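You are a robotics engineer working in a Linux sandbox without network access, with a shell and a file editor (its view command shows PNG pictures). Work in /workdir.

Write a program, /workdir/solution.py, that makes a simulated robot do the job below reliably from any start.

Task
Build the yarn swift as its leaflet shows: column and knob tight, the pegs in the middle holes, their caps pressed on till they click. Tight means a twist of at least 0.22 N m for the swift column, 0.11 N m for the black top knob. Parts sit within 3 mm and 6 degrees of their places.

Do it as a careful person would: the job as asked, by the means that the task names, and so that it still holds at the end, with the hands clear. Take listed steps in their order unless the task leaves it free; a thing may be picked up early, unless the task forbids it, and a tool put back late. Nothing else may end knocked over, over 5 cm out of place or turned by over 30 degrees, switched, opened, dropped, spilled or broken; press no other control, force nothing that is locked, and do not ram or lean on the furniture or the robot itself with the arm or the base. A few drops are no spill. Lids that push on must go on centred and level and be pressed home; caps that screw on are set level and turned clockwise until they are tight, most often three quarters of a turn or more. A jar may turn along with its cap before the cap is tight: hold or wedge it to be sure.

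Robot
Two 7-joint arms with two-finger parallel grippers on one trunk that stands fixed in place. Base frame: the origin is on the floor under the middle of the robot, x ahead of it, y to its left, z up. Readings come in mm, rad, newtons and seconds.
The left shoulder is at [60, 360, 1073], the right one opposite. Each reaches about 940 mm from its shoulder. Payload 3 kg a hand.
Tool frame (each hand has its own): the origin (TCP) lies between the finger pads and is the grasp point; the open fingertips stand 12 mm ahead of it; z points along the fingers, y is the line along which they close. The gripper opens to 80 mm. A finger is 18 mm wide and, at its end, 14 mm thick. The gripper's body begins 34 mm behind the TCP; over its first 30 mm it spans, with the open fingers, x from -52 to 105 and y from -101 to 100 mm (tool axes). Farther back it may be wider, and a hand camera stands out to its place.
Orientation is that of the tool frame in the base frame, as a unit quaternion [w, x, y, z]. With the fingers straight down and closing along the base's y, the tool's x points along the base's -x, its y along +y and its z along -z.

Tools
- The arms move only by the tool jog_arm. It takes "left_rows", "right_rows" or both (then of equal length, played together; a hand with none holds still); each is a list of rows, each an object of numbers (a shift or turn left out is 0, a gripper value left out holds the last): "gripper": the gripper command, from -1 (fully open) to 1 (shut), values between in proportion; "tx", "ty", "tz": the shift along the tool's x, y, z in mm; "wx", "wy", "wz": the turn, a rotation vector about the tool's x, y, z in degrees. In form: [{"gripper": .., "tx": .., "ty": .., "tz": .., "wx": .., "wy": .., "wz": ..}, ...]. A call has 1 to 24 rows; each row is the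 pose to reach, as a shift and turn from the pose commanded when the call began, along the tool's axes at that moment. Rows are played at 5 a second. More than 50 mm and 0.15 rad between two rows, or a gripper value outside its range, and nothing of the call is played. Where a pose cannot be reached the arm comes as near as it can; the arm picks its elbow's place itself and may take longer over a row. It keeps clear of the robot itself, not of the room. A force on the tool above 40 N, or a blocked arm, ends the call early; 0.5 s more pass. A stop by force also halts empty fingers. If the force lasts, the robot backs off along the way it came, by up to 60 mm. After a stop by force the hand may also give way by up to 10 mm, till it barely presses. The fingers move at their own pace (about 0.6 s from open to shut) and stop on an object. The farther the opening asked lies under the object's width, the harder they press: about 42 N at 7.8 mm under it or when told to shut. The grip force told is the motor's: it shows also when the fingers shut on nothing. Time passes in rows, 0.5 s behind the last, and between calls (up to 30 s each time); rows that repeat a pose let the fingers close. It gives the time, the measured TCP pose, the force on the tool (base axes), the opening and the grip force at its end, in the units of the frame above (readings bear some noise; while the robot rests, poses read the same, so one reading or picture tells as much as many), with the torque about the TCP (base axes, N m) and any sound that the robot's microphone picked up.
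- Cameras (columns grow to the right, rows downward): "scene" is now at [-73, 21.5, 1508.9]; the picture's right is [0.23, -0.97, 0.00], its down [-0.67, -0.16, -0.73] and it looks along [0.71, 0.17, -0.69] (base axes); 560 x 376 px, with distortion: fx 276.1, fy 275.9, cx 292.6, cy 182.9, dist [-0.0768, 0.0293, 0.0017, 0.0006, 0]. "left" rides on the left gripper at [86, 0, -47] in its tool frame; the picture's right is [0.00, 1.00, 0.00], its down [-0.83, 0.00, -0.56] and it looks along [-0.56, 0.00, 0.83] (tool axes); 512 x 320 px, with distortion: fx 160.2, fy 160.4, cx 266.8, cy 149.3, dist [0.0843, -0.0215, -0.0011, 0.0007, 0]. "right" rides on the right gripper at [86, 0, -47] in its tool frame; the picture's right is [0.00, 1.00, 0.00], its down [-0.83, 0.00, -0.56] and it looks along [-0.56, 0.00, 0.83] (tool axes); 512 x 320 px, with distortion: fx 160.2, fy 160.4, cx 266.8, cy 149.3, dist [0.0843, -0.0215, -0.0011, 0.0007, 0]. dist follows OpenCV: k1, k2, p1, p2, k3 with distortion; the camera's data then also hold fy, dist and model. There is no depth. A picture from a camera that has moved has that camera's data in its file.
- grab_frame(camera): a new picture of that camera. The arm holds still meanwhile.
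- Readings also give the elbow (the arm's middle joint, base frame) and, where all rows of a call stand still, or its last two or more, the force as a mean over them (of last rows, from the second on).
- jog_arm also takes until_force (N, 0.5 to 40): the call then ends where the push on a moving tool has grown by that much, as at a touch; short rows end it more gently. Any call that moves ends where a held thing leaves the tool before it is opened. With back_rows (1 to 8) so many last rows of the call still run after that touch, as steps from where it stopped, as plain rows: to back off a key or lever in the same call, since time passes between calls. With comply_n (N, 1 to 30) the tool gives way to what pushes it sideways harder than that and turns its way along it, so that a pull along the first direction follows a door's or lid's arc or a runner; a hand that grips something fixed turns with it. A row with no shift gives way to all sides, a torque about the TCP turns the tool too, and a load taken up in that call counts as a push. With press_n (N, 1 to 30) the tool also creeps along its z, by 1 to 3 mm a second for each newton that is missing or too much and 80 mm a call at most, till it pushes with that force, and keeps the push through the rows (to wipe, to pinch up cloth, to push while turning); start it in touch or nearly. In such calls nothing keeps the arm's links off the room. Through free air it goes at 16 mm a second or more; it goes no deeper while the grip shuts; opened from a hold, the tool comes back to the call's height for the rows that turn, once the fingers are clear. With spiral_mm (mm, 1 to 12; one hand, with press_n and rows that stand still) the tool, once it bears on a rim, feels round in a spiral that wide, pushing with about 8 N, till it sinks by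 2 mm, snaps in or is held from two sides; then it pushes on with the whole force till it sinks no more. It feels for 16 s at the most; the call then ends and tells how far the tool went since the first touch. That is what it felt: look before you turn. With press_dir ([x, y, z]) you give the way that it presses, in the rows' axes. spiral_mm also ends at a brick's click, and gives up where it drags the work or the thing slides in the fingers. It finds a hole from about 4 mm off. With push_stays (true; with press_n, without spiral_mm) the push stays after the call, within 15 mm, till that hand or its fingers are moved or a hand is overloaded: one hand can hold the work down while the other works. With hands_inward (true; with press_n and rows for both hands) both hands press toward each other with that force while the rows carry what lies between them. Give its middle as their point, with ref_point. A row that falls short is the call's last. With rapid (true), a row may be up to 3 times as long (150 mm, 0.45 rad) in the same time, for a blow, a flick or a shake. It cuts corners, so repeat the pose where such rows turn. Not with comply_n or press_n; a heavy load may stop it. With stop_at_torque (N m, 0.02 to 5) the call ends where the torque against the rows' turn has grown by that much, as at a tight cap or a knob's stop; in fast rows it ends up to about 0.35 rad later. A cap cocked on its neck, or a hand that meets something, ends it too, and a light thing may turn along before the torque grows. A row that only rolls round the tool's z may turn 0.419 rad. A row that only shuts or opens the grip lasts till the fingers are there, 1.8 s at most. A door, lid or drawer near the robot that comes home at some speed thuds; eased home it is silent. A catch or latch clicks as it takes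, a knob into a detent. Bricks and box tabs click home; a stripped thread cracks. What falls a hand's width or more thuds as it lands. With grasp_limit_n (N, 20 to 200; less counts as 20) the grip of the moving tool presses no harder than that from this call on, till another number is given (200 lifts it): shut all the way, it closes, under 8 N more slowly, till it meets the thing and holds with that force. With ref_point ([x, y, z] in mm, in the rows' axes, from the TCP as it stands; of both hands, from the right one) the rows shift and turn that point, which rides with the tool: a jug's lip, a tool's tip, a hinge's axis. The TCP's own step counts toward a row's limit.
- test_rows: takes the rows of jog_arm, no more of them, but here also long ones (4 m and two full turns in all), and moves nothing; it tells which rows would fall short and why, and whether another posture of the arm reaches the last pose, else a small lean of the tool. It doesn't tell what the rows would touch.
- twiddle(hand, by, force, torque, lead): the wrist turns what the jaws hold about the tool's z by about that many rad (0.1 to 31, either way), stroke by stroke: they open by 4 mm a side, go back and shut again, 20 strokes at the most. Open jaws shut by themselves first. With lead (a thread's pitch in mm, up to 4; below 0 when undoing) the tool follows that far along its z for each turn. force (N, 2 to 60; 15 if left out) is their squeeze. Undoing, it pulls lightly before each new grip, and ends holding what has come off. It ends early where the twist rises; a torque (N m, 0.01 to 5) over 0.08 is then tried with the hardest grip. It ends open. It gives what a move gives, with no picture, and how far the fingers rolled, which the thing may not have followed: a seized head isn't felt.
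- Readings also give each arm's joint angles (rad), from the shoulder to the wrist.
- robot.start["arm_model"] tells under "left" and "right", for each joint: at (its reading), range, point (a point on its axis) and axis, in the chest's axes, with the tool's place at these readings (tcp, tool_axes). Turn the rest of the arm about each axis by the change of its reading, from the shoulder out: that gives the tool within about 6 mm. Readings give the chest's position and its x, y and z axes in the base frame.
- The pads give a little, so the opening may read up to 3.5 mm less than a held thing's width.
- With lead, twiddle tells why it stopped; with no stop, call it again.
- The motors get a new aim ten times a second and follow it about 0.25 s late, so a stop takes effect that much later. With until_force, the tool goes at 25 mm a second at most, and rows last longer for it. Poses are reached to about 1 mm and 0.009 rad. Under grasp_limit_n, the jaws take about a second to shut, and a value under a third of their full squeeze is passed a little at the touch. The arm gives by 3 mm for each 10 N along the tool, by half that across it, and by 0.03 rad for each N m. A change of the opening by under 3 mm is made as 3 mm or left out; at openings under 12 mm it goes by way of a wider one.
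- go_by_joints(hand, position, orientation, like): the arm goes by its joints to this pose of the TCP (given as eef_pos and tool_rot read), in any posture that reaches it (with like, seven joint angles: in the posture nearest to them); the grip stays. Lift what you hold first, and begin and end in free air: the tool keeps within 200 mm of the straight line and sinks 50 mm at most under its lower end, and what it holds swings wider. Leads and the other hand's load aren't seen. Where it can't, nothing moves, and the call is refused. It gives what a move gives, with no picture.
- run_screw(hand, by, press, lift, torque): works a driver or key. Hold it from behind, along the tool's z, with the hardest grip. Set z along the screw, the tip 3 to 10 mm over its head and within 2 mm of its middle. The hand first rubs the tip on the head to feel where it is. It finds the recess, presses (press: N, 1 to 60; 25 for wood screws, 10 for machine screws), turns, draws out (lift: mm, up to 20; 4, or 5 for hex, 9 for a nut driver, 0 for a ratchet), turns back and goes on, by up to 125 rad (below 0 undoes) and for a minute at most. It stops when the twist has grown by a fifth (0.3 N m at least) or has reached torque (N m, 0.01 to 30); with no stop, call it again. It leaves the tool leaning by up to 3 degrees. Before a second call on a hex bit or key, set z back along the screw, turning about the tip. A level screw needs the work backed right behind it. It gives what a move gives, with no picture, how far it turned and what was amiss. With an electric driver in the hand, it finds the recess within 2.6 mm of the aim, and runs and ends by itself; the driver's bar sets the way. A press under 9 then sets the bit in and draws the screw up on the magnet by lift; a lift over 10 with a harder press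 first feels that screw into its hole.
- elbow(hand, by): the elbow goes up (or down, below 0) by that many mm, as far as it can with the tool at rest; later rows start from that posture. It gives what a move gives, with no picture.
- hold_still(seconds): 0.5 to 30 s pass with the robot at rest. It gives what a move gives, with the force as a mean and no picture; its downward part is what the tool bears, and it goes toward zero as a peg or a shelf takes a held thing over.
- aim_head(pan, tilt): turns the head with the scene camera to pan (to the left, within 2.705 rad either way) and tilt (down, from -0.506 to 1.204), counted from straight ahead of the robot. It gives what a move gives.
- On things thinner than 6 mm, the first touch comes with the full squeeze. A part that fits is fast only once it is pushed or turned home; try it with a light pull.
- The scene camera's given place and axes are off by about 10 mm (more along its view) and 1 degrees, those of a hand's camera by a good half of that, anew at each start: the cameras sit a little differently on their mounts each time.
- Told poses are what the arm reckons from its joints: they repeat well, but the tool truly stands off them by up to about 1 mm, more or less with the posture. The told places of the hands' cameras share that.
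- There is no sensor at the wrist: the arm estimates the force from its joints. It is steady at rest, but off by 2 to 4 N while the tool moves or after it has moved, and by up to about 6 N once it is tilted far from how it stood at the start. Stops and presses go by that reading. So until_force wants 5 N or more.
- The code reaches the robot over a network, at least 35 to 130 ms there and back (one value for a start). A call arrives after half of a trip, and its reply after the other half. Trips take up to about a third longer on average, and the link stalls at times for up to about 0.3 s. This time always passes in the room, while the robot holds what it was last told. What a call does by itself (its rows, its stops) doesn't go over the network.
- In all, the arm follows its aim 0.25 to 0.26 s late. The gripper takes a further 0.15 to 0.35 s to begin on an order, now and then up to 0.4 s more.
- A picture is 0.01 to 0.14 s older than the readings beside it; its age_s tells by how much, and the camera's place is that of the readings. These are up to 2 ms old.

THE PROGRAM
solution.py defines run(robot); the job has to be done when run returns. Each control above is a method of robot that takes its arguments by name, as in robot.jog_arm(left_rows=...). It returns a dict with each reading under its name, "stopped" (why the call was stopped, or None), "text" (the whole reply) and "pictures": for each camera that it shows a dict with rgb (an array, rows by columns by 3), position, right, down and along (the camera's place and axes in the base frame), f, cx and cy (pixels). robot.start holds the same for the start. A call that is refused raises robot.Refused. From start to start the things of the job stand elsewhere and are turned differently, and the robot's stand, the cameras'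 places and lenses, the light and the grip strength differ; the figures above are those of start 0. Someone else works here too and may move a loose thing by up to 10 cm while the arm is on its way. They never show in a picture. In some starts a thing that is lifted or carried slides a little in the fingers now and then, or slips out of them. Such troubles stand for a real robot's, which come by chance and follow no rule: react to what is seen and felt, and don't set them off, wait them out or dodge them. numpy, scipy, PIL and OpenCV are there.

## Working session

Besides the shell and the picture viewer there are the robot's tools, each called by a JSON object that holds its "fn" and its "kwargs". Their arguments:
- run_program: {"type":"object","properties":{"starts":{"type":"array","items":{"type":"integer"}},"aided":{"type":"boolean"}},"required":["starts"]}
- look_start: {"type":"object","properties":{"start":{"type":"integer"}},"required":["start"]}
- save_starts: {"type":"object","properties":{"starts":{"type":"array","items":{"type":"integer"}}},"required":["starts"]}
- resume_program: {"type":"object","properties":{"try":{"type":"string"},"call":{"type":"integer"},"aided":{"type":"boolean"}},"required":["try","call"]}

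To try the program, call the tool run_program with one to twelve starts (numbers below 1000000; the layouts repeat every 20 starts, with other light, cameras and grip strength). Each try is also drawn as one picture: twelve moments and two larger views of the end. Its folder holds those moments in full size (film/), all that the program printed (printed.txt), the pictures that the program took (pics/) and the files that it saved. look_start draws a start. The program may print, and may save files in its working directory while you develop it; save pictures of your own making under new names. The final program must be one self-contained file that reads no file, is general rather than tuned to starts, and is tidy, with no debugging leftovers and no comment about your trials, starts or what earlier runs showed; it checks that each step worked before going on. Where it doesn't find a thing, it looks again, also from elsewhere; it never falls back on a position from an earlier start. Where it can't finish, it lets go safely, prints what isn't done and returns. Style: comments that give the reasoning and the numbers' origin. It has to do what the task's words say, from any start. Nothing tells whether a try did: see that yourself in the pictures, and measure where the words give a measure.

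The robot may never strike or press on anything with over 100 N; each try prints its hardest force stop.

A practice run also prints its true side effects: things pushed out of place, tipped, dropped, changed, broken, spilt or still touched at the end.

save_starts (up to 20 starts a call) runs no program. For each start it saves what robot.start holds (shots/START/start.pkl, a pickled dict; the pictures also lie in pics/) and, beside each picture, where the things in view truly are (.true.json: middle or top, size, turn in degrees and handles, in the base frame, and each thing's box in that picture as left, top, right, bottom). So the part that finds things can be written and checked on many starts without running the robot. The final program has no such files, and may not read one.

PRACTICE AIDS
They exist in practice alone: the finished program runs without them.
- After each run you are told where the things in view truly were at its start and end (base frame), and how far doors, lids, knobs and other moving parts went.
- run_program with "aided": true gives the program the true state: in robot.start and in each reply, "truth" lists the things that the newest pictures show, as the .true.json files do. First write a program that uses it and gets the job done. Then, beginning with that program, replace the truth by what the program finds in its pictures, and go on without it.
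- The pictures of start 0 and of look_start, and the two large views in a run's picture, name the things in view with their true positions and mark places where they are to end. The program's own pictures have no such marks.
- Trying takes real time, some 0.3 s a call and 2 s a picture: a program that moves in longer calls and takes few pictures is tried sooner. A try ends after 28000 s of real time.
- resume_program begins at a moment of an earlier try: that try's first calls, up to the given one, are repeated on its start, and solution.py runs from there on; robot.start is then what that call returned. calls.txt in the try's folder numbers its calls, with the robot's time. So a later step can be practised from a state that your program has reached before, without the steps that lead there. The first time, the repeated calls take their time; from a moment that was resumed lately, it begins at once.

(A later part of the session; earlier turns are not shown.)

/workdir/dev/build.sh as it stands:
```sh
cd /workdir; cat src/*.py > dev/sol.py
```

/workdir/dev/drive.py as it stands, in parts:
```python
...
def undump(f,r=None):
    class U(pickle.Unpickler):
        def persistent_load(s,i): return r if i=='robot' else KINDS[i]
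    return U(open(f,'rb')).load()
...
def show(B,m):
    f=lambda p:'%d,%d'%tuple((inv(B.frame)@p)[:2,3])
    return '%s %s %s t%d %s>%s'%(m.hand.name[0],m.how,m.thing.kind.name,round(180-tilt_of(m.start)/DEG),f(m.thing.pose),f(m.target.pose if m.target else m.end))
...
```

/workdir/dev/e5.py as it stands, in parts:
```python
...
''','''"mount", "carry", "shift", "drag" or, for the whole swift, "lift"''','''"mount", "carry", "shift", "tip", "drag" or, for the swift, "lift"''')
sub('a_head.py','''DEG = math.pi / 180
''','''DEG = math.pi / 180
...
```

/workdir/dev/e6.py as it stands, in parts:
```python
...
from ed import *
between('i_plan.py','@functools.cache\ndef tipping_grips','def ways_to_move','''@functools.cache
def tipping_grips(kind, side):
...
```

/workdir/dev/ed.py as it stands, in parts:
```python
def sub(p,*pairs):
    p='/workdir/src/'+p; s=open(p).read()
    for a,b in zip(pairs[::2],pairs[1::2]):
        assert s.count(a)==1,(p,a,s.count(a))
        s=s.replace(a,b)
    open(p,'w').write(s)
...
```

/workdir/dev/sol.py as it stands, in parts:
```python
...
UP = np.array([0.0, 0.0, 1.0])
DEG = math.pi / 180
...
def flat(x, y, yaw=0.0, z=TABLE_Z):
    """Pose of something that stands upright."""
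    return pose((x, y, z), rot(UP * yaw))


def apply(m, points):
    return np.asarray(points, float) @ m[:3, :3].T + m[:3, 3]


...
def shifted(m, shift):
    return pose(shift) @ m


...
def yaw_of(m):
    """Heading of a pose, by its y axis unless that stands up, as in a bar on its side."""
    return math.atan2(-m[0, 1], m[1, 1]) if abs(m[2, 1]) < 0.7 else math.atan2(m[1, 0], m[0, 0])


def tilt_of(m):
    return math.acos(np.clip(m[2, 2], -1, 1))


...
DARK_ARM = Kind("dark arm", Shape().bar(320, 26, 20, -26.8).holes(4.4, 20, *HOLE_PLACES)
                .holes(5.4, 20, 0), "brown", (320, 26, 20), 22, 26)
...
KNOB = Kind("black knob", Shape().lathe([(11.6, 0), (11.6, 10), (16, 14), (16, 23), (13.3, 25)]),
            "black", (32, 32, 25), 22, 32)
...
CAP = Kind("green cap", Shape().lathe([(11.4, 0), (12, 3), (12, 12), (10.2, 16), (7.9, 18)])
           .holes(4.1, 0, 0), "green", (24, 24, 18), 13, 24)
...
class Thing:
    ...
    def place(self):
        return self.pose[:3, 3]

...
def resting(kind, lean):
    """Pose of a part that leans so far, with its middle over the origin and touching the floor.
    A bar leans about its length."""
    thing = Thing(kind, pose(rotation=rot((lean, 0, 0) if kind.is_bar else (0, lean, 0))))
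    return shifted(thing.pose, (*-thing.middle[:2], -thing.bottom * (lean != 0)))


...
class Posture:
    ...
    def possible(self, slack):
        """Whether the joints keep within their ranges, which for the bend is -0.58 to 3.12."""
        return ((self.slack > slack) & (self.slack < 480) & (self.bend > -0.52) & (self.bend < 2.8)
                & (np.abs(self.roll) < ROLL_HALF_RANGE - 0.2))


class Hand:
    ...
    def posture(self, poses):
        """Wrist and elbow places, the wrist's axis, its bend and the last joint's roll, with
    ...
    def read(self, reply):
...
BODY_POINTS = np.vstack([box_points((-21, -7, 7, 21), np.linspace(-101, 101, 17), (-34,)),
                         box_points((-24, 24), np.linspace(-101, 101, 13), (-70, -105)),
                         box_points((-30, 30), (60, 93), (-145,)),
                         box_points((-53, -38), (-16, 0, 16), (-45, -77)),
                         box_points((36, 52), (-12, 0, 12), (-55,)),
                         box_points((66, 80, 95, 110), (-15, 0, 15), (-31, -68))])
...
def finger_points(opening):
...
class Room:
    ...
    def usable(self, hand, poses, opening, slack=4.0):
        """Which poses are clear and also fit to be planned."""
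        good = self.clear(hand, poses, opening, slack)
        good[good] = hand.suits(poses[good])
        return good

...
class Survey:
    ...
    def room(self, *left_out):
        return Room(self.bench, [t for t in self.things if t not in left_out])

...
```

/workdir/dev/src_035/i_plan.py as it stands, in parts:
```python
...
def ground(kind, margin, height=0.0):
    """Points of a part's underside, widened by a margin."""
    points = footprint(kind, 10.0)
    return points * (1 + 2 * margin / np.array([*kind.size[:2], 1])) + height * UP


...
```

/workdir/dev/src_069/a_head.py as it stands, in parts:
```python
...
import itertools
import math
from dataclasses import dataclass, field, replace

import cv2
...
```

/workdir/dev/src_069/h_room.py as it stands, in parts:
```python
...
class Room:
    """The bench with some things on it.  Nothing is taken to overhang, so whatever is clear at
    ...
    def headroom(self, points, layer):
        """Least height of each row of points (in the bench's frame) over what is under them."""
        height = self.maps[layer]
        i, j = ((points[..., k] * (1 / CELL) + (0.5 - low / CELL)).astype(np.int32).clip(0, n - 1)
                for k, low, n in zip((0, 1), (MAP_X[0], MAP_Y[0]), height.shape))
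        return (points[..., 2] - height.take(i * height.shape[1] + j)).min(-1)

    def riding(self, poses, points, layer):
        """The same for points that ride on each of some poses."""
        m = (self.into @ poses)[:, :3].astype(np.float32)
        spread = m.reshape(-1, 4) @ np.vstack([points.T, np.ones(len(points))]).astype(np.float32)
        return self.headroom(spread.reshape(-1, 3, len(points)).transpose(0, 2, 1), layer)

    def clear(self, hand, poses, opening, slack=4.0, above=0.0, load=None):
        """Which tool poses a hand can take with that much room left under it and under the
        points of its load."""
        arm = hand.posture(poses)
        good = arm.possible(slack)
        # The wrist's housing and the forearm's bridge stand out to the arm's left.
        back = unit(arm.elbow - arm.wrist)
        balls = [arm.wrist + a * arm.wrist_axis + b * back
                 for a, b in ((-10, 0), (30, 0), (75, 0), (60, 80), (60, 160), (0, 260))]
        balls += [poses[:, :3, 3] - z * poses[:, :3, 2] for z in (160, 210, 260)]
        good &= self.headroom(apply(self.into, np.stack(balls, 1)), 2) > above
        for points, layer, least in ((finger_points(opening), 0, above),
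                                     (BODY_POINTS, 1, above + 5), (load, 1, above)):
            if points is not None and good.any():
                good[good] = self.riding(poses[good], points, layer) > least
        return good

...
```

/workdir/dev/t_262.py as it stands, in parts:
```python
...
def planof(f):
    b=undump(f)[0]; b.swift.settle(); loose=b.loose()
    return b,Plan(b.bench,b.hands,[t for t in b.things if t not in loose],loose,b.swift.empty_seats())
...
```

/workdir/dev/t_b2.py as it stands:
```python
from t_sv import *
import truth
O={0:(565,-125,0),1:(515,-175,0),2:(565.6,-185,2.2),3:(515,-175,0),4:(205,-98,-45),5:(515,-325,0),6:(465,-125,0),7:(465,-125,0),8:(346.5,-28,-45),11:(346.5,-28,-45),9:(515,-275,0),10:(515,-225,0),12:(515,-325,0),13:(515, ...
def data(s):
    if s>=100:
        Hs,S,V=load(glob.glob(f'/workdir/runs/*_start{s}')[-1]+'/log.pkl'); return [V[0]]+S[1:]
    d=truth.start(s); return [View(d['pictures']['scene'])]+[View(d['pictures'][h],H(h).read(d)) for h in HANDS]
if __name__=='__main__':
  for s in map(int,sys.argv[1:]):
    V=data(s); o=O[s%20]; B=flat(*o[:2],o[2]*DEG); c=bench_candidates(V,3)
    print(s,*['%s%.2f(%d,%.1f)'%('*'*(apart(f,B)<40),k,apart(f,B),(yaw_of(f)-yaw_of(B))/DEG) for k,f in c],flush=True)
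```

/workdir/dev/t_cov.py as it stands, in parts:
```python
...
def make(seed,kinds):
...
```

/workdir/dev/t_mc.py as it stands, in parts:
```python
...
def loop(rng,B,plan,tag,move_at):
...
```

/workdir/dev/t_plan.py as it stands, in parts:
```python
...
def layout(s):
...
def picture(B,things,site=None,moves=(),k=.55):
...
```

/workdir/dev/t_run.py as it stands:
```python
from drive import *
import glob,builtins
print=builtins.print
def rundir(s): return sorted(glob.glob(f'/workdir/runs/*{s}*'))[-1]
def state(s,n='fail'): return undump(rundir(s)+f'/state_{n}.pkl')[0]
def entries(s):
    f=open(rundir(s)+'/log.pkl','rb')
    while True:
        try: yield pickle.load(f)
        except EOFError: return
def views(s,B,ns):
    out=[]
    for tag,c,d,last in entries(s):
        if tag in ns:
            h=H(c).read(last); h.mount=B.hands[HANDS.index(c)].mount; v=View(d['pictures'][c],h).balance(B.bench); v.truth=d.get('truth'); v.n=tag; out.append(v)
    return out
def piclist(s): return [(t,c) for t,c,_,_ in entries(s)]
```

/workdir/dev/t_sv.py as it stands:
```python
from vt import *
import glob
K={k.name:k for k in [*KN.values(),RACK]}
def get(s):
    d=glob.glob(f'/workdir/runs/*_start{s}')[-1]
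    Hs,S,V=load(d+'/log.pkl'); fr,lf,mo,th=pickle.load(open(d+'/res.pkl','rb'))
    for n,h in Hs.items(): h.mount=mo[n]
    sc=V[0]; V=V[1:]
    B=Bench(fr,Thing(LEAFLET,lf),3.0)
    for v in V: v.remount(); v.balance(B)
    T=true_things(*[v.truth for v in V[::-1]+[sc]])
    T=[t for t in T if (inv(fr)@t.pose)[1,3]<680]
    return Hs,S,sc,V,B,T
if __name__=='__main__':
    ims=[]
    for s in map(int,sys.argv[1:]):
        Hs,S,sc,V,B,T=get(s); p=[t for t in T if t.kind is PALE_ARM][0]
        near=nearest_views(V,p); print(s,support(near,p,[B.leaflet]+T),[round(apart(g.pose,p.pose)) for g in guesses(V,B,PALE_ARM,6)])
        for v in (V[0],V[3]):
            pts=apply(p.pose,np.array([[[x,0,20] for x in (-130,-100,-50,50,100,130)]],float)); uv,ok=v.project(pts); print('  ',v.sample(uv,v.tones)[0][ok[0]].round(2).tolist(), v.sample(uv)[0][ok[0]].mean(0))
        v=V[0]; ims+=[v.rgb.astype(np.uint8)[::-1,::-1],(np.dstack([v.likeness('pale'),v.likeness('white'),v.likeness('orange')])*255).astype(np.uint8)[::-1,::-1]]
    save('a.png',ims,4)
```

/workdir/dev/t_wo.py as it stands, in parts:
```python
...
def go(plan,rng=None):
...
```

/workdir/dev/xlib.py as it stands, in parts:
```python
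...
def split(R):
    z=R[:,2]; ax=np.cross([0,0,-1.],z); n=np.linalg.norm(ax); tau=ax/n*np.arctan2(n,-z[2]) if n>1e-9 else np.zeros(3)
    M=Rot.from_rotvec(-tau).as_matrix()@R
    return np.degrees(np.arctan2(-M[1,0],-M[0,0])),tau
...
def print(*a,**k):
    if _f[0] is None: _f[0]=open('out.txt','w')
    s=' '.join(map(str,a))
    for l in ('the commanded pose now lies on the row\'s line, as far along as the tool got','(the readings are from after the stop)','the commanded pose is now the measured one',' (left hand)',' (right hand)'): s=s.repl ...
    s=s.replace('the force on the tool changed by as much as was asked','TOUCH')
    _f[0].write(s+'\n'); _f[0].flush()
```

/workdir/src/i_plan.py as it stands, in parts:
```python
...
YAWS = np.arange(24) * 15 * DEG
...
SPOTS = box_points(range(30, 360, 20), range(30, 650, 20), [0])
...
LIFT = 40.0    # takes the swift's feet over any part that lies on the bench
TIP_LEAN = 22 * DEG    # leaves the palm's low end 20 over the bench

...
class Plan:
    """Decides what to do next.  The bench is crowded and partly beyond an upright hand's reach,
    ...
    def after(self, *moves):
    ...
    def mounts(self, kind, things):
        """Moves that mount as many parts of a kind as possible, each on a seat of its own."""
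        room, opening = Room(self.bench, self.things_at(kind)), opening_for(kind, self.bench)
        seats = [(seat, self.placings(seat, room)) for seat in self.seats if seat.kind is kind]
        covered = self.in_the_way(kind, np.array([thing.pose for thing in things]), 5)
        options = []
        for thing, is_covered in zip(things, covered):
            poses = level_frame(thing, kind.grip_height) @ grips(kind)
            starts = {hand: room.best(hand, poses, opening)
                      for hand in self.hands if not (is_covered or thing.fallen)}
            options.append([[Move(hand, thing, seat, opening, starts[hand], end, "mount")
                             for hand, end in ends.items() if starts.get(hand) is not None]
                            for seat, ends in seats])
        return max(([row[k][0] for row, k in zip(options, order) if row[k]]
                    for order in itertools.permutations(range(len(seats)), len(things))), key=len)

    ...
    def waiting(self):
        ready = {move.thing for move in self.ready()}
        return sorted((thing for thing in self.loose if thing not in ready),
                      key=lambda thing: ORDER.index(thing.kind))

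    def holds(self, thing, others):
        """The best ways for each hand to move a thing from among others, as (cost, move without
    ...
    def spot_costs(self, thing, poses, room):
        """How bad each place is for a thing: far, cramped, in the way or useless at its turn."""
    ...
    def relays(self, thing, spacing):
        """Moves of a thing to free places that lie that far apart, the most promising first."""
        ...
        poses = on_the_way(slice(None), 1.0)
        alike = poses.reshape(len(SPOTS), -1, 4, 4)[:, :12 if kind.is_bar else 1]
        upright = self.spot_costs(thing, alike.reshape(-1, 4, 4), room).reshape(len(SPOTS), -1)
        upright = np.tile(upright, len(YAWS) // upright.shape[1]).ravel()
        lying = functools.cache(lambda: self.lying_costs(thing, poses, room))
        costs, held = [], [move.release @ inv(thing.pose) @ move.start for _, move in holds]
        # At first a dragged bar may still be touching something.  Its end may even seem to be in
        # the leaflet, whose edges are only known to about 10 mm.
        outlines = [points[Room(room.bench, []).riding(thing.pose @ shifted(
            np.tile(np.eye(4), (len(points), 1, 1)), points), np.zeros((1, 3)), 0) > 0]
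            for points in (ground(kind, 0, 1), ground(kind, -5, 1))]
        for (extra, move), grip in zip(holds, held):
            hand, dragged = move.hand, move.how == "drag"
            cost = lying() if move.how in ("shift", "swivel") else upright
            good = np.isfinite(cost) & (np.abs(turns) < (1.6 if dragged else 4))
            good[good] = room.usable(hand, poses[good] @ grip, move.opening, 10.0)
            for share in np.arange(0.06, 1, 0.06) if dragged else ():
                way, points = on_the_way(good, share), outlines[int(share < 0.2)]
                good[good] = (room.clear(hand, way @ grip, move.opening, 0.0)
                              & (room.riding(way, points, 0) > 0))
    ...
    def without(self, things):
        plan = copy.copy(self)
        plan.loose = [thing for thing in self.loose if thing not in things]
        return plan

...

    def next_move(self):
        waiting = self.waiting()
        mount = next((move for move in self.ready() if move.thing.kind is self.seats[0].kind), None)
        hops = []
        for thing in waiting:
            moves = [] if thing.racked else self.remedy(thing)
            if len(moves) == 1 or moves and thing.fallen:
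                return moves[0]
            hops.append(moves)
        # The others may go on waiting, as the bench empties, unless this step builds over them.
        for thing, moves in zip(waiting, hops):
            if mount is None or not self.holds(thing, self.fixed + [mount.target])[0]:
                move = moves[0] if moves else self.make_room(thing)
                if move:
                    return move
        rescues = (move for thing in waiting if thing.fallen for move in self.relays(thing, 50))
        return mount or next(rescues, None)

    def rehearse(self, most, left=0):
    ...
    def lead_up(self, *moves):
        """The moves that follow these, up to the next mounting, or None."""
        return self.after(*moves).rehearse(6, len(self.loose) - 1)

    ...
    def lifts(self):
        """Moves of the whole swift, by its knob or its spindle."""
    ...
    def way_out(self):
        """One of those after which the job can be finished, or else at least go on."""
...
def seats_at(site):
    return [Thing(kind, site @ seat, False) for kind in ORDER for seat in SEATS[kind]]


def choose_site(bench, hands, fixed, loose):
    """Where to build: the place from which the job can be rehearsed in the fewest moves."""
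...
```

```bash
cd /workdir/dev && python - <<'EOF'
from ed import sub
sub('i_plan.py','''        outlines = [points[Room(room.bench, []).riding(thing.pose @ shifted(
            np.tile(np.eye(4), (len(points), 1, 1)), points), np.zeros((1, 3)), 0) > 0]
            for points in (ground(kind, 0, 1), ground(kind, -5, 1))]
''','''        outlines = [Room(room.bench, []).free(thing.pose, ground(kind, m, 1)) for m in (0, -5)]
''')
sub('h_room.py','''    def clear(self, hand, poses,''','''    def free(self, m, points):
        """Those of the points riding on a pose that touch nothing."""
        return points[self.headroom(apply(self.into @ m, points)[:, None], 0) > 0]

    def clear(self, hand, poses,''')
EOF
bash build.sh; cat > t_262b.py <<'EOF'
from t_262 import *
if sys.argv[1]=='a':
    b,p=planof('/workdir/runs/070_start262/trouble_381.pkl'); B=p.bench
    dark=[t for t in p.loose if t.kind is DARK_ARM][0]; print([show(B,m) for m in itertools.islice(p.relays(dark,45),6)],flush=True)
    ok,out,q=go(p,np.random.default_rng(0)); print(ok,''.join(out),flush=True)
    for s in (242,1022,262):
        b=undump(sorted(glob.glob(f'/workdir/runs/070_start{s}/state_[0-9]*.pkl'),key=lambda f:int(f.split('_')[-1][:-4]))[3])[0]; B=b.bench
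        print(s,tilt_of(B.leaflet.pose)/DEG,B.leaflet.place.round(1),yaw_of(B.leaflet.pose)/DEG)
else:
    b,p=planof('/workdir/runs/070_start262/state_39.pkl'); B=p.bench; t0=time.time()
    site=choose_site(B,p.hands,p.fixed,p.loose); r=inv(B.frame)@site; print('site %d,%d,%d'%(*r[:2,3],round(yaw_of(r)/DEG)),time.time()-t0,flush=True)
    for k in range(3):
        t0=time.time(); ok,out,plan=loop(np.random.default_rng(k),B,Plan(B,p.hands,p.fixed,p.loose,seats_at(site)),f'262_{k}',-1); print(ok,''.join(out),time.time()-t0,flush=True)
EOF
export OMP_NUM_THREADS=1; (timeout 280 python t_262b.py b > /tmp/b.txt 2>&1 &) ; timeout 280 python t_262b.py a; cat /tmp/b.txt
```

```text
['[l drag dark  t0 217,585>170,550]']
True [l drag dark  217,585>170,550][l dark  169,550>170,570]W249s[LIFT 169,410]|[r green 29,310>70,210][l dark  169,570>170,250][l drag pale  183,637>250,590]LLLLRLLLRLLL
242 15.035782860171507 [938.1 183.4 744.7] 1.3216929105881237
1022 12.64437151408564 [924.3 181.9 745. ] 2.532269802284222
262 8.3616718909789 [921.2 199.3 745.1] 2.2932493893612262
```

```bash
cd /workdir/dev && export OMP_NUM_THREADS=1; (timeout 150 python t_mc.py 4:1 14:1 19:1 6:1 5:1 > /tmp/a.txt 2>&1 &); timeout 150 python t_cov.py 100 125 cap,peg,knob,washer > /tmp/b.txt 2>&1; cat /tmp/a.txt /tmp/b.txt; python lint.py; awk 'length>100' sol.py; diff sol_069.py sol.py | grep -c '^[<>]'; sed -n '/def lead_up/,/^def seats_at/p' sol.py; sed -n '/    def plan(self)/,/def straighten/p' sol.py
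```

```text
4 1 0 ok   site 210,380,45 dcdcc................ 2s (site 11s)
4 1 1 ok   site 210,380,45 dcdcc................ 2s 
4 1 2 ok   site 210,380,45 dcdcc.M............... 2s 
4 1 3 ok   site 210,380,45 dcdcc.......M......... 2s 
4 1 4 ok   site 210,380,45 Mdcdcc................ 4s 
14 1 0 ok   site 179,300,60 ddcc................ 2s (site 11s)
14 1 1 ok   site 179,300,60 ddcc................ 2s 
14 1 2 ok   site 179,300,60 ddcc.......M......... 2s 
14 1 3 ok   site 179,300,60 ddcMc................ 2s 
14 1 4 ok   site 179,300,60 ddMc................ 2s 
19 1 0 ok   site 134,340,150 dccdcc................ 2s (site 9s)
19 1 1 ok   site 134,340,150 dccdMc................ 2s 
19 1 2 ok   site 134,340,150 dccdcc..M.............. 2s 
19 1 3 ok   site 134,340,150 dMccdcc................ 2s 
19 1 4 ok   site 134,340,150 dccdcc....M............ 2s 
6 1 0 ok   site 180,320,45 dcccc.d............... 3s (site 20s)
6 1 1 ok   site 180,320,45 dcccc.dM............... 4s 
6 1 2 ok   site 180,320,45 dcccc.d....M........... 3s 
6 1 3 ok   site 180,320,45 Mdcccc.d............... 4s 
6 1 4 ok   site 180,320,45 dcccc.d....Mc........... 4s 
5 1 0 ok   site 135,300,30 dc.c.c...d........... 8s (site 15s)
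5 1 1 ok   site 135,300,30 dc..c.c..d..M......... 10s 
5 1 2 ok   site 135,300,30 dc..cMc...d........... 11s 
100 ok   177/616 peg l90 @228,230 r123 .LIFT86SC..... 18s
undefined ['self']
unused []
unused methods []
unknown attrs set()
181
    def lead_up(self, *moves):
        """The moves that follow these, up to the next mounting, or None."""
        return self.after(*moves).rehearse(6, len(self.loose) - 1)

    def carried_off(self, shift):
        """The plan with the swift shifted."""
        fixed, seats = ([t if t.kind is RACK else Thing(t.kind, shifted(t.pose, shift), t.present)
                         for t in things] for things in (self.fixed, self.seats))
        return Plan(self.bench, self.hands, fixed, self.loose, seats)

    def burden(self, centre):
        """How many parts wait, weighed by whether a hand can take them and has room to spare."""
        return sum(1 + 3 * (not self.holds(thing, self.fixed + self.loose)[0])
                   + max(1 - math.dist(thing.place, centre) / 260, 0) for thing in self.waiting())

    def shifts(self, built):
        """Shifts by which the swift could be carried off, the most promising first."""
        bars = np.vstack([apply(bar.pose, ground(bar.kind, 8, 1))
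                          for bar in built + self.seats if bar.kind.is_bar])
        feet, rack = bars[bars[:, 2] < TABLE_Z + 20], [t for t in self.fixed if t not in built]
        room, rated = Room(self.bench, rack + self.loose), []
        for shift in (apply(self.bench.frame, SPOTS) - feet.mean(0)) * (1, 1, 0):
            way = np.array([pose(shift)] + [pose(f * shift + LIFT * UP) for f in spaced(1, 0.1)])
            if on_bench(self.bench, way[:1], feet)[0] and room.riding(way, bars, 1).min() > 0:
                burden = self.carried_off(shift).burden(built[0].place + shift)
                rated.append((burden + np.linalg.norm(shift) / 1000, shift))
        return [shift for _, shift in sorted(rated, key=lambda item: item[0])]

    def lifts(self):
        """Moves of the whole swift, by its knob or its spindle."""
        built = [thing for thing in self.fixed if thing.kind is not RACK]
        handles = [thing for kind in (KNOB, COLUMN) for thing in built if thing.kind is kind]
        if not handles:
            return
        # The fingertips stay 2.5 over the highest part that the spindle carries.
        handle, flats = handles[0], (CROSS_FOOT, RING, PALE_ARM, WASHER)
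        height = max(handle.kind.grip_height,
                     max(t.top for t in built if t.kind in flats) + 14.5 - handle.place[2])
        tools = handle.pose @ TURNS @ tool_pose((0, 0, height), 0)
        here = Room(self.bench, self.fixed + self.loose)
        for shift in self.shifts(built):
            there = Room(self.bench, self.carried_off(shift).fixed + self.loose)
            foot = Thing(STUDDED_FOOT, shifted(built[0].pose, shift))
            for hand in self.hands:
                fits = tools[there.usable(hand, shifted(tools, shift), WIDE, 20.0)]
                start = here.best(hand, fits, WIDE) if len(fits) else None
                if start is not None:
                    yield Move(hand, handle, foot, WIDE, start, shifted(start, shift), "lift")
                    break

    def clearing(self, moves, things):
        """Moves that take these things well out of the way of other moves, or None."""
        def aside(thing):
            return all(self.allows(move, thing, 8.0) for move in moves)

        plan, steps = self, []
        for thing in itertools.filterfalse(aside, things):
            steps.append(next((step for step in itertools.islice(plan.relays(thing, 30), 80)
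                               if aside(step.target) and plan.gain(step) >= 0), None))
            if steps[-1] is None:
                return None
            plan = plan.after(steps[-1])
        return steps

    def ways_out(self):
        """Series of moves that end a deadlock, as when a part has dropped close to the swift or an
        arm has no place to go.  The swift is carried off; if that doesn't do, a way is worked
        out as if the small parts were gone, and they are cleared away for it."""
        small = [thing for thing in self.loose if thing.kind in (RING, WASHER, KNOB, CAP)
                 and thing.kind is not self.seats[0].kind and not thing.fallen]
        for gone in ([], small) if small else ([],):
            bare = self.without(gone)
            for lift in itertools.chain([[]], ([m] for m in itertools.islice(bare.lifts(), 30))):
                later = bare.lead_up(*lift)
                steps = self.clearing(lift + later, gone) if later else None
                if steps is not None and self.lead_up(*steps, *lift):
                    yield steps + lift

    def way_out(self):
        """One of those after which the job can be finished, or else at least go on."""
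        found = []
        for moves in itertools.islice(self.ways_out(), 8):
            if self.after(*moves).rehearse(10):
                return moves
            found = found or moves
        return found


def seats_at(site):
    def plan(self):
        """Works out the next move, or several if they only help together."""
        self.swift.settle()
        loose, seats = self.loose(), self.swift.empty_seats()
        if all(thing.kind is not seats[0].kind for thing in loose):
            raise Trouble(f"the {seats[0].kind.name} is nowhere to be seen")
        fixed = [thing for thing in self.things if thing not in loose]
        plan = Plan(self.bench, self.hands, fixed, loose, seats)
        move = plan.next_move()
        # Often a fresh look is enough, so the swift is only begun anew or moved if that failed.
        if move is None and self.stuck and len(self.swift.built()) < 2 and not self.missing(KIT):
            self.lay_out()
            self.stuck = False
            return self.plan()
        moves = [move] if move else plan.way_out() if self.stuck else []
        self.stuck = not moves
        if self.stuck:
            for hand in self.hands:
                hand.mishaps.clear()
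            raise Trouble(f"no hand can get the {seats[0].kind.name} to its seat")
        return moves

    def make(self, moves):
        skills = {"mount": self.mount, "drag": self.drag, "lift": self.lift}
        try:
            for self.move in moves:
                skills.get(self.move.how, self.carry)(self.move)
        except Changed:
            pass
        except Trouble:
            self.move.hand.mishaps += [self.move.start, self.move.end]
            raise

    def straighten(self, pegs):
```

```bash
cd /workdir/dev && sed -n 1,30p ../src/a_head.py && python - <<'EOF'
from ed import sub
sub('i_plan.py','''            bare = self.without(gone)
            for lift in itertools.chain([[]], ([m] for m in itertools.islice(bare.lifts(), 30))):
                later = bare.lead_up(*lift)
''','''            bare, until = self.without(gone), time.process_time() + PONDERING
            for lift in itertools.chain([[]], ([move] for move in bare.lifts())):
                if time.process_time() > until:
                    break
                later = bare.lead_up(*lift)
''','''TIP_LEAN = 22 * DEG''','''PONDERING = 200.0    # s for one search for a way out; a place takes 2 to 20 s to rehearse
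TIP_LEAN = 22 * DEG''')
sub('a_head.py','import math\n','import math\nimport time\n')
EOF
bash build.sh; cat > t_cov1.py <<'EOF'
from t_cov import *
for seed in map(int,sys.argv[1:]):
    B,t,plan,name=make(seed,'cap,peg,knob,washer'.split(',')); print(seed,name,end=' ',flush=True); out=[]
    while plan.loose and len(out)<30:
        t0=time.time(); m=plan.next_move(); M=[m] if m else plan.way_out(); out+=M
        print(('' if m else 'W')+''.join(m.how[:2] for m in M)+'%.0f'%(time.time()-t0),end=' ',flush=True)
        if not M: break
        plan=plan.after(*M)
    print('FAIL' if plan.loose else 'ok',flush=True)
EOF
export OMP_NUM_THREADS=1; (timeout 200 python t_cov1.py 101 > /tmp/a.txt 2>&1 &); timeout 200 python t_cov1.py 102 103 104 105 106 107 108 109 110 111 112 113 114 115 116 > /tmp/b.txt 2>&1; cat /tmp/a.txt; echo; cat /tmp/b.txt
```

```text
"""Builds the yarn swift in the order of its leaflet.

Lengths are in mm and angles in rad.  A pose is a 4x4 matrix in the robot's base frame.
"""
import collections
import copy
import functools
import itertools
import math
from dataclasses import dataclass, field, replace

import cv2
import numpy as np
from numpy.linalg import inv
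from scipy.spatial.distance import cdist
from scipy.spatial.transform import Rotation

HANDS = ("left", "right")
UP = np.array([0.0, 0.0, 1.0])
DEG = math.pi / 180
QUARTERS = [k * math.pi / 2 for k in range(4)]

# The bench, measured in rectified pictures.  Its frame has the origin at the front right
# corner of the top, x toward the wall and y to the left.
TABLE_Z = 745.0
TABLE_DEPTH, TABLE_WIDTH = 500.0, 670.0
LEAFLET_X, LEAFLET_Y = 371.0, (139.0, 561.0)    # the foot of the leaflet, which leans back


class Trouble(Exception):
101 172/416 k knob l180 @265,182 r205 sh8 sh7 sh7 sh6 sh7 sh7 sh8 sh7 sh7 sh6 sh6 sh6 sh6 sh7 sh6 sh5 sh6 sh6 sh7 sh6 sh6 sh7 sh6 sh5 sh5 sh5 sh6 sh6 sh7 sh6 FAIL

102 174/523 peg l90 @152,192 r73 mo1 mo0 Wli11 ca0 mo0 mo0 mo0 mo0 mo0 ok
103 175/747 en cap l0 @307,19 r317 mo0 mo0 mo0 mo0 ok
104 177/82 washer l0 @106,260 r124 ca2 ca1 ca1 ca1 mo1 ca2 dr0 mo1 mo1 mo1 mo1 dr0 mo0 mo0 mo0 mo0 mo0 mo0 mo0 mo0 mo0 mo0 mo0 ok
105 172/71 k knob l90 @254,231 r168 ca2 ca2 ca1 mo2 dr0 mo0 mo0 mo0 mo0 dr0 mo0 mo0 mo0 mo0 mo0 mo0 mo0 mo0 mo0 mo0 mo0 ok
106 175/727 peg l90 @17,103 r263 sh2 ca1 mo0 mo0 mo0 mo0 mo0 ok
107 168/69 washer l0 @40,422 r171 ca5 ca5 ca16 dr8 ca1 mo1 mo1 mo1 mo1 mo1 dr0 mo0 mo0 mo0 mo0 mo0 mo0 mo0 mo0 mo0 mo0 mo0 ok
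108 162/82 washer l0 @162,337 r50 dr0 ca3 ca1 ca1 ca1 mo1 dr1 mo1 mo0 mo0 ca2 dr0 mo0 mo0 mo0 mo0 mo0 mo0 mo0 mo0 mo0 mo0 mo0 mo0 ok
109 175/747 en cap l90 @225,124 r184 mo0 mo0 mo0 Wli7 ca1 mo0 ok
110 176/81 k knob l180 @353,48 r332 ca6 ca5 mo4 dr0 mo3 mo3 mo3 mo3 dr0 mo2 mo3 sh7 sh5 sh6 sh6 sh5 sh5 sh5 sh5 sh7 sh7 sh7 
```

```bash
cd /workdir/dev && cat > t_cov2.py <<'EOF'
from t_cov import *
seed=int(sys.argv[1])
B,t,plan,name=make(seed,'cap,peg,knob,washer'.split(',')); b=B.bench
print(name,[x.kind.name for x in plan.waiting()],plan.seats[0].kind.name)
for k in range(3):
    h,_=plan.holds(t,plan.fixed+plan.loose); print([(round(c),m.how,m.hand.name[0],round(180-tilt_of(m.start)/DEG),round(tilt_of(m.release)/DEG)) for c,m in h])
    R=list(itertools.islice(plan.relays(t,50),40)); print('  ',[(m.how,show(b,m).split()[-1],round(tilt_of(m.target.pose)/DEG),round(tilt_of(m.release)/DEG)) for m in R[:4]],[i for i,m in enumerate(R) if m.how=='carry'][:5])
    m=plan.next_move(); print('  ->',show(b,m)); t=m.target; plan=plan.after(m)
EOF
export OMP_NUM_THREADS=1; timeout 100 python t_cov2.py 101
```

```text
172/416 k knob l180 @265,182 r205 ['black knob'] black knob
[(3, 'shift', 'r', 0, 180), (3, 'shift', 'r', 0, 180), (3, 'shift', 'r', 0, 180), (3, 'shift', 'r', 0, 180), (38, 'shift', 'r', 8, 180), (40, 'shift', 'r', 10, 180), (48, 'shift', 'r', 18, 180), (55, 'shift', 'r', 25, 180)]
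   [('shift', '265,182>270,90', 180, 0), ('shift', '265,182>110,510', 180, 0), ('shift', '265,182>330,90', 180, 0), ('shift', '265,182>70,550', 180, 0)] []
  -> r shift black knob t0 265,182>270,90
[(3, 'shift', 'r', 0, 180), (3, 'shift', 'r', 0, 180), (3, 'shift', 'r', 0, 180), (3, 'shift', 'r', 0, 180), (136, 'carry', 'r', 43, 90), (136, 'carry', 'r', 43, 90), (137, 'carry', 'r', 43, 90), (137, 'carry', 'r', 43, 90), (30, 'shift', 'r', 0, 180), (30, 'shift', 'r', 0, 180), (38, 'shift', 'r', 8, 180), (40, 'shift', 'r', 10, 180)]
   [('shift', '270,90>270,90', 180, 0), ('shift', '270,90>310,130', 180, 0), ('shift', '270,90>70,550', 180, 0), ('shift', '270,90>110,510', 180, 0)] []
  -> r shift black knob t0 270,90>270,90
[(3, 'shift', 'r', 0, 180), (3, 'shift', 'r', 0, 180), (3, 'shift', 'r', 0, 180), (3, 'shift', 'r', 0, 180), (136, 'carry', 'r', 43, 90), (136, 'carry', 'r', 43, 90), (137, 'carry', 'r', 43, 90), (137, 'carry', 'r', 43, 90), (30, 'shift', 'r', 0, 180), (30, 'shift', 'r', 0, 180), (38, 'shift', 'r', 8, 180), (40, 'shift', 'r', 10, 180)]
   [('shift', '270,90>270,90', 180, 0), ('shift', '270,90>310,130', 180, 0), ('shift', '270,90>70,550', 180, 0), ('shift', '270,90>110,510', 180, 0)] []
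  -> r shift black knob t0 270,90>270,90
```

```bash
cd /workdir/dev && cat > t_cov3.py <<'EOF'
from t_cov import *
seed=int(sys.argv[1])
B,t,plan,name=make(seed,'cap,peg,knob,washer'.split(',')); b=B.bench
while plan.seats[0].kind is not t.kind and (m:=plan.next_move()) and m.thing is not t: plan=plan.after(m)
t0=time.time()
for m in itertools.islice(plan.relays(t,70),9):
    q=plan.after(m); h,_=q.holds(m.target,q.fixed+q.loose); n=next(q.relays(m.target,50),None)
    print(show(b,m),{(x.how,x.hand.name[0]) for c,x in h},'|',n and show(b,n),round(time.time()-t0),flush=True)
import t_plan; cv2.imwrite(f'/tmp/c{seed}.png',t_plan.picture(b,[x for x in plan.fixed+plan.loose],None,k=.5)[...,::-1])
EOF
export OMP_NUM_THREADS=1; (timeout 80 python t_cov3.py 110 > /tmp/a.txt 2>&1 &); timeout 80 python t_cov3.py 101; sleep 15; echo; cat /tmp/a.txt
```

```text
r shift black knob t0 265,182>270,90 {('shift', 'r'), ('carry', 'r')} | r shift black knob t0 270,90>270,90 2
r shift black knob t0 265,182>110,510 {('carry', 'l'), ('shift', 'r'), ('shift', 'l')} | l shift black knob t0 110,510>69,590 3
r shift black knob t8 265,182>70,570 {('carry', 'l'), ('shift', 'r'), ('carry', 'r'), ('shift', 'l')} | l shift black knob t0 70,570>69,590 3
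```

```bash
cd /workdir/dev && python - <<'EOF'
from ed import sub
sub('i_plan.py','''        rescues = (move for thing in waiting if thing.fallen for move in self.relays(thing, 50))
        return mount or next(rescues, None)
''','''        rescues = (self.rescue(thing) for thing in waiting if thing.fallen)
        return mount or next(filter(None, rescues), None)
''','''    def next_move(self):
''','''    def rescue(self, thing):
        """The best move of a fallen part, unless it would only be shifted from a place where a
        hand can already take it to right it."""
        move = next(self.relays(thing, 50), None)
        ways = {hold.how for _, hold in self.holds(thing, self.fixed + self.loose)[0]}
        return None if move and move.how == "shift" and "carry" in ways else move

    def next_move(self):
''')
EOF
bash build.sh; export OMP_NUM_THREADS=1; (timeout 170 python t_cov1.py 101 110 > /tmp/a.txt 2>&1 &); timeout 170 python t_cov1.py 100 106 109 111 112 113 114 115 116 117 118 119 120 121 122 123 > /tmp/b.txt 2>&1; sed 's/ mo[0-9]*/./g' /tmp/a.txt; echo; sed 's/ mo[0-9]*/./g' /tmp/b.txt
```

```text
101 172/416 k knob l180 @265,182 r205 sh8 rry', 'r'), ('shift', 'r')} | r shift black knob t0 270,70>270,70 2
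r shift black knob t10 353,48>90,510 {('carry', 'l'), ('shift', 'l'), ('shift', 'r')} | l shift black knob t0 90,510>90,510 3
r shift black knob t25 353,48>170,470 {('carry', 'l'), ('carry', 'r'), ('shift', 'l'), ('shift', 'r')} | l shift black knob t0 170,470>170,470 4
r shift black knob t43 353,48>90,590 {('carry', 'l'), ('carry', 'r'), ('shift', 'l'), ('shift', 'r')} | l shift black knob t0 90,590>70,570 6

100 177/616 peg l90 @228,230 r123. Wli18 sh1 ca0..... ok
106 175/727 peg l90 @17,103 r263 sh2 ca1..... ok
109 175/747 en cap l90 @225,124 r184... Wli8 ca1. ok
111 174/649 en cap l0 @138,45 r260... ok
112 168/741 en cap l180 @222,169 r141. 
```

```bash
cd /workdir/dev && cat > t_cov4.py <<'EOF'
from t_cov import *
seed=int(sys.argv[1])
B,t,plan,name=make(seed,'cap,peg,knob,washer'.split(',')); b=B.bench; print(name,[x.kind.name for x in plan.waiting()])
for m in itertools.islice(plan.relays(t,70),4):
    q=plan.after(m); th=m.target; h,room=q.holds(th,q.fixed+q.loose); print(show(b,m))
    places = apply(b.frame, SPOTS).repeat(24, 0); P=np.tile(np.eye(4),(len(places),1,1)); P[:,:3,:3]=Rotation.from_rotvec(np.outer(np.tile(YAWS,len(SPOTS)),UP)).as_matrix(); P[:,:3,3]=places
    up=np.repeat(q.spot_costs(th,P[::24],room),24)
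    seen=set()
    for c,x in h:
        if x.how=='carry':
            g=x.release@inv(th.pose)@x.start; tl=round(math.degrees(math.atan2(g[2,0],-g[2,2]))); key=(x.hand.name,round(c),tl)
            if key in seen: continue
            seen.add(key); ok=np.isfinite(up); pos=x.hand.posture(P@g).possible(10); cl=room.clear(x.hand,P@g,x.opening,10.0); us=room.usable(x.hand,P@g,x.opening,10.0)
            print('   ',key,'z %.1f'%g[2,3],'spots',ok.sum(),'possible',(ok&pos).sum(),'clear',cl.sum(),(ok&cl).sum(),'usable',(ok&us).sum(), 'Xs',sorted(set(SPOTS.repeat(24,0)[cl,0].tolist()))[:5])
EOF
export OMP_NUM_THREADS=1; (timeout 60 python t_cov4.py 101 > /tmp/c.txt 2>&1 &); timeout 60 python t_cov4.py 112; sleep 3; cat /tmp/c.txt; grep -l "l180" /workdir/dev/*.txt /tmp/*.txt 2>/dev/null | head; ls -d src_*
```

```text
168/741 en cap l180 @222,169 r141 ['green cap']
172/416 k knob l180 @265,182 r205 ['black knob']
r shift black knob t0 265,182>270,90
    ('right', 136, -47) z 17.0 spots 6744 possible 1580 clear 0 0 usable 0 Xs []
    ('right', 137, -47) z 16.9 spots 6744 possible 1580 clear 0 0 usable 0 Xs []
r shift black knob t0 265,182>110,510
    ('left', 136, -47) z 17.0 spots 6744 possible 1801 clear 0 0 usable 0 Xs []
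    ('left', 137, -47) z 16.9 spots 6744 possible 1801 clear 0 0 usable 0 Xs []
r shift black knob t8 265,182>70,570
    ('left', 136, -47) z 17.0 spots 6744 possible 1801 clear 0 0 usable 0 Xs []
    ('right', 136, -47) z 17.0 spots 6744 possible 1580 clear 0 0 usable 0 Xs []
/tmp/a.txt
/tmp/b.txt
/tmp/c.txt
src_035
src_038b
src_040
src_053
src_059
src_067
src_069
```

```bash
cd /workdir/dev && cat > t_cov5.py <<'EOF'
from t_cov import *
import t_plan
for lay in (12,8,6,4):
  b,hands,fixed,T=t_plan.layout(lay)
  for K_ in (KNOB,CAP):
    th=Thing(K_,b.frame@flat(150,450,0,0)@resting(K_,math.pi)); q=Plan(b,hands,[],[th],seats_at(b.frame@flat(180,250,0,0)))
    h,room=q.holds(th,[])
    places = apply(b.frame, SPOTS).repeat(24, 0); P=np.tile(np.eye(4),(len(places),1,1)); P[:,:3,:3]=Rotation.from_rotvec(np.outer(np.tile(YAWS,len(SPOTS)),UP)).as_matrix(); P[:,:3,3]=places
    seen=set()
    for c,x in h:
        if x.how=='carry':
            g=x.release@inv(th.pose)@x.start; tl=round(math.degrees(math.atan2(g[2,0],-g[2,2]))); key=(x.hand.name,tl,round(tilt_of(x.release)/DEG),round(180-tilt_of(x.start)/DEG))
            if key in seen: continue
            seen.add(key); G=P@g; arm=x.hand.posture(G); pos=arm.possible(10); f=room.riding(G,finger_points(x.opening),0)>0; bo=room.riding(G,BODY_POINTS,1)>5
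            k=f&bo; print(lay,K_.name,key,'z %.1f'%g[2,3],'fing',f.sum(),'body',bo.sum(),'both+pos',(k&pos).sum(),'clear',room.clear(x.hand,G,x.opening,10.).sum(),'usable',room.usable(x.hand,G,x.opening,10.).sum(),'| bend',np.round([arm.bend[k].min(),arm.bend[k].max()],2) if k.any() else '', 'slack>10',(arm.slack[k]>10).sum())
EOF
export OMP_NUM_THREADS=1; timeout 100 python t_cov5.py; diff <(cat src_053/*.py | sed -n '/^def rightings/,/^def tipping_grips/p') <(sed -n '/^def rightings/,/^def tipping_grips/p' sol.py)
```

```text
12 black knob ('left', -47, 90, 43) z 17.0 fing 11693 body 287 both+pos 29 clear 29 usable 20 | bend [-1.04  1.53] slack>10 279
12 black knob ('right', -47, 90, 43) z 17.0 fing 11693 body 287 both+pos 19 clear 19 usable 11 | bend [-1.05  1.5 ] slack>10 285
12 green cap ('left', -47, 90, 43) z 16.3 fing 11823 body 287 both+pos 27 clear 27 usable 19 | bend [-1.05  1.53] slack>10 278
12 green cap ('right', -47, 90, 43) z 16.3 fing 11823 body 287 both+pos 20 clear 20 usable 11 | bend [-1.06  1.5 ] slack>10 285
8 black knob ('left', -47, 90, 43) z 17.0 fing 11693 body 287 both+pos 54 clear 54 usable 54 | bend [-1.02  1.18] slack>10 287
8 green cap ('left', -47, 90, 43) z 16.3 fing 11823 body 287 both+pos 54 clear 54 usable 54 | bend [-1.03  1.18] slack>10 287
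6 black knob ('left', -47, 90, 43) z 17.0 fing 11693 body 287 both+pos 0 clear 0 usable 0 | bend [-1.21  1.09] slack>10 287
6 black knob ('right', -47, 90, 43) z 17.0 fing 11693 body 287 both+pos 34 clear 34 usable 25 | bend [-1.01  1.63] slack>10 223
6 green cap ('left', -47, 90, 43) z 16.3 fing 11823 body 287 both+pos 0 clear 0 usable 0 | bend [-1.22  1.09] slack>10 287
6 green cap ('right', -47, 90, 43) z 16.3 fing 11823 body 287 both+pos 33 clear 33 usable 23 | bend [-1.02  1.63] slack>10 223
4 black knob ('left', -47, 90, 43) z 17.0 fing 11693 body 287 both+pos 15 clear 15 usable 15 | bend [-1.15  0.94] slack>10 287
4 black knob ('right', -47, 90, 43) z 17.0 fing 11693 body 287 both+pos 39 clear 39 usable 6 | bend [-0.87  1.92] slack>10 220
4 green cap ('left', -47, 90, 43) z 16.3 fing 11823 body 287 both+pos 15 clear 15 usable 15 | bend [-1.16  0.94] slack>10 287
4 green cap ('right', -47, 90, 43) z 16.3 fing 11823 body 287 both+pos 40 clear 40 usable 6 | bend [-0.86  1.92] slack>10 219
30a31,34
>         # Near the wall the palm may only fit askew; the shutting fingers then swivel the part.
>         for askew in (-35, -20, 20, 35) if z == kind.grip_height > 50 else ():
>             turned = inv(rest) @ swung(rest @ grip, apply(rest, z * UP), askew * DEG)
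>             ways["swivel",].append((turned[None], 150 + cost + 2 * abs(askew), rest))
```

```bash
cd /workdir/dev && pkill -f t_cov; bash build.sh && python lint.py && awk 'length>100' sol.py && cp sol.py ../solution.py && rm -rf src_071 && cp -r ../src src_071 && python -c "import ast;ast.parse(open('/workdir/solution.py').read())" && grep -n "open(\|pickle\|truth\|/workdir" ../solution.py; export OMP_NUM_THREADS=1; timeout 50 python t_mc.py 14:1 | head -3
```

```text
undefined ['self']
unused []
unused methods []
unknown attrs set()
14 1 0 ok   site 179,300,60 ddcc................ 2s (site 10s)
14 1 1 ok   site 179,300,60 ddcc................ 2s 
14 1 2 ok   site 179,300,60 ddcc.......M......... 2s 
Traceback (most recent call last):
  File "/workdir/dev/t_mc.py", line 48, in <module>
    print(s,seed,k,'ok  ' if ok else 'FAIL '+plan.seats[0].kind.name,'site %d,%d,%d'%(*r[:2,3],round(yaw_of(r)/DEG)),''.join(out),'%.0fs'%(time.time()-t0),'(site %.0fs)'%(t1-t00)*(k==0),flush=True)
    ~~~~~^^^^^^^^^^^^^^^^^^^^^^^^^^^^^^^^^^^^^^^^^^^^^^^^^^^^^^^^^^^^^^^^^^^^^^^^^^^^^^^^^^^^^^^^^^^^^^^^^^^^^^^^^^^^^^^^^^^^^^^^^^^^^^^^^^^^^^^^^^^^^^^^^^^^^^^^^^^^^^^^^^^^^^^^^^^^^^^^^^^^^^^^^^^^
BrokenPipeError: [Errno 32] Broken pipe
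Exception ignored on flushing sys.stdout:
BrokenPipeError: [Errno 32] Broken pipe
```

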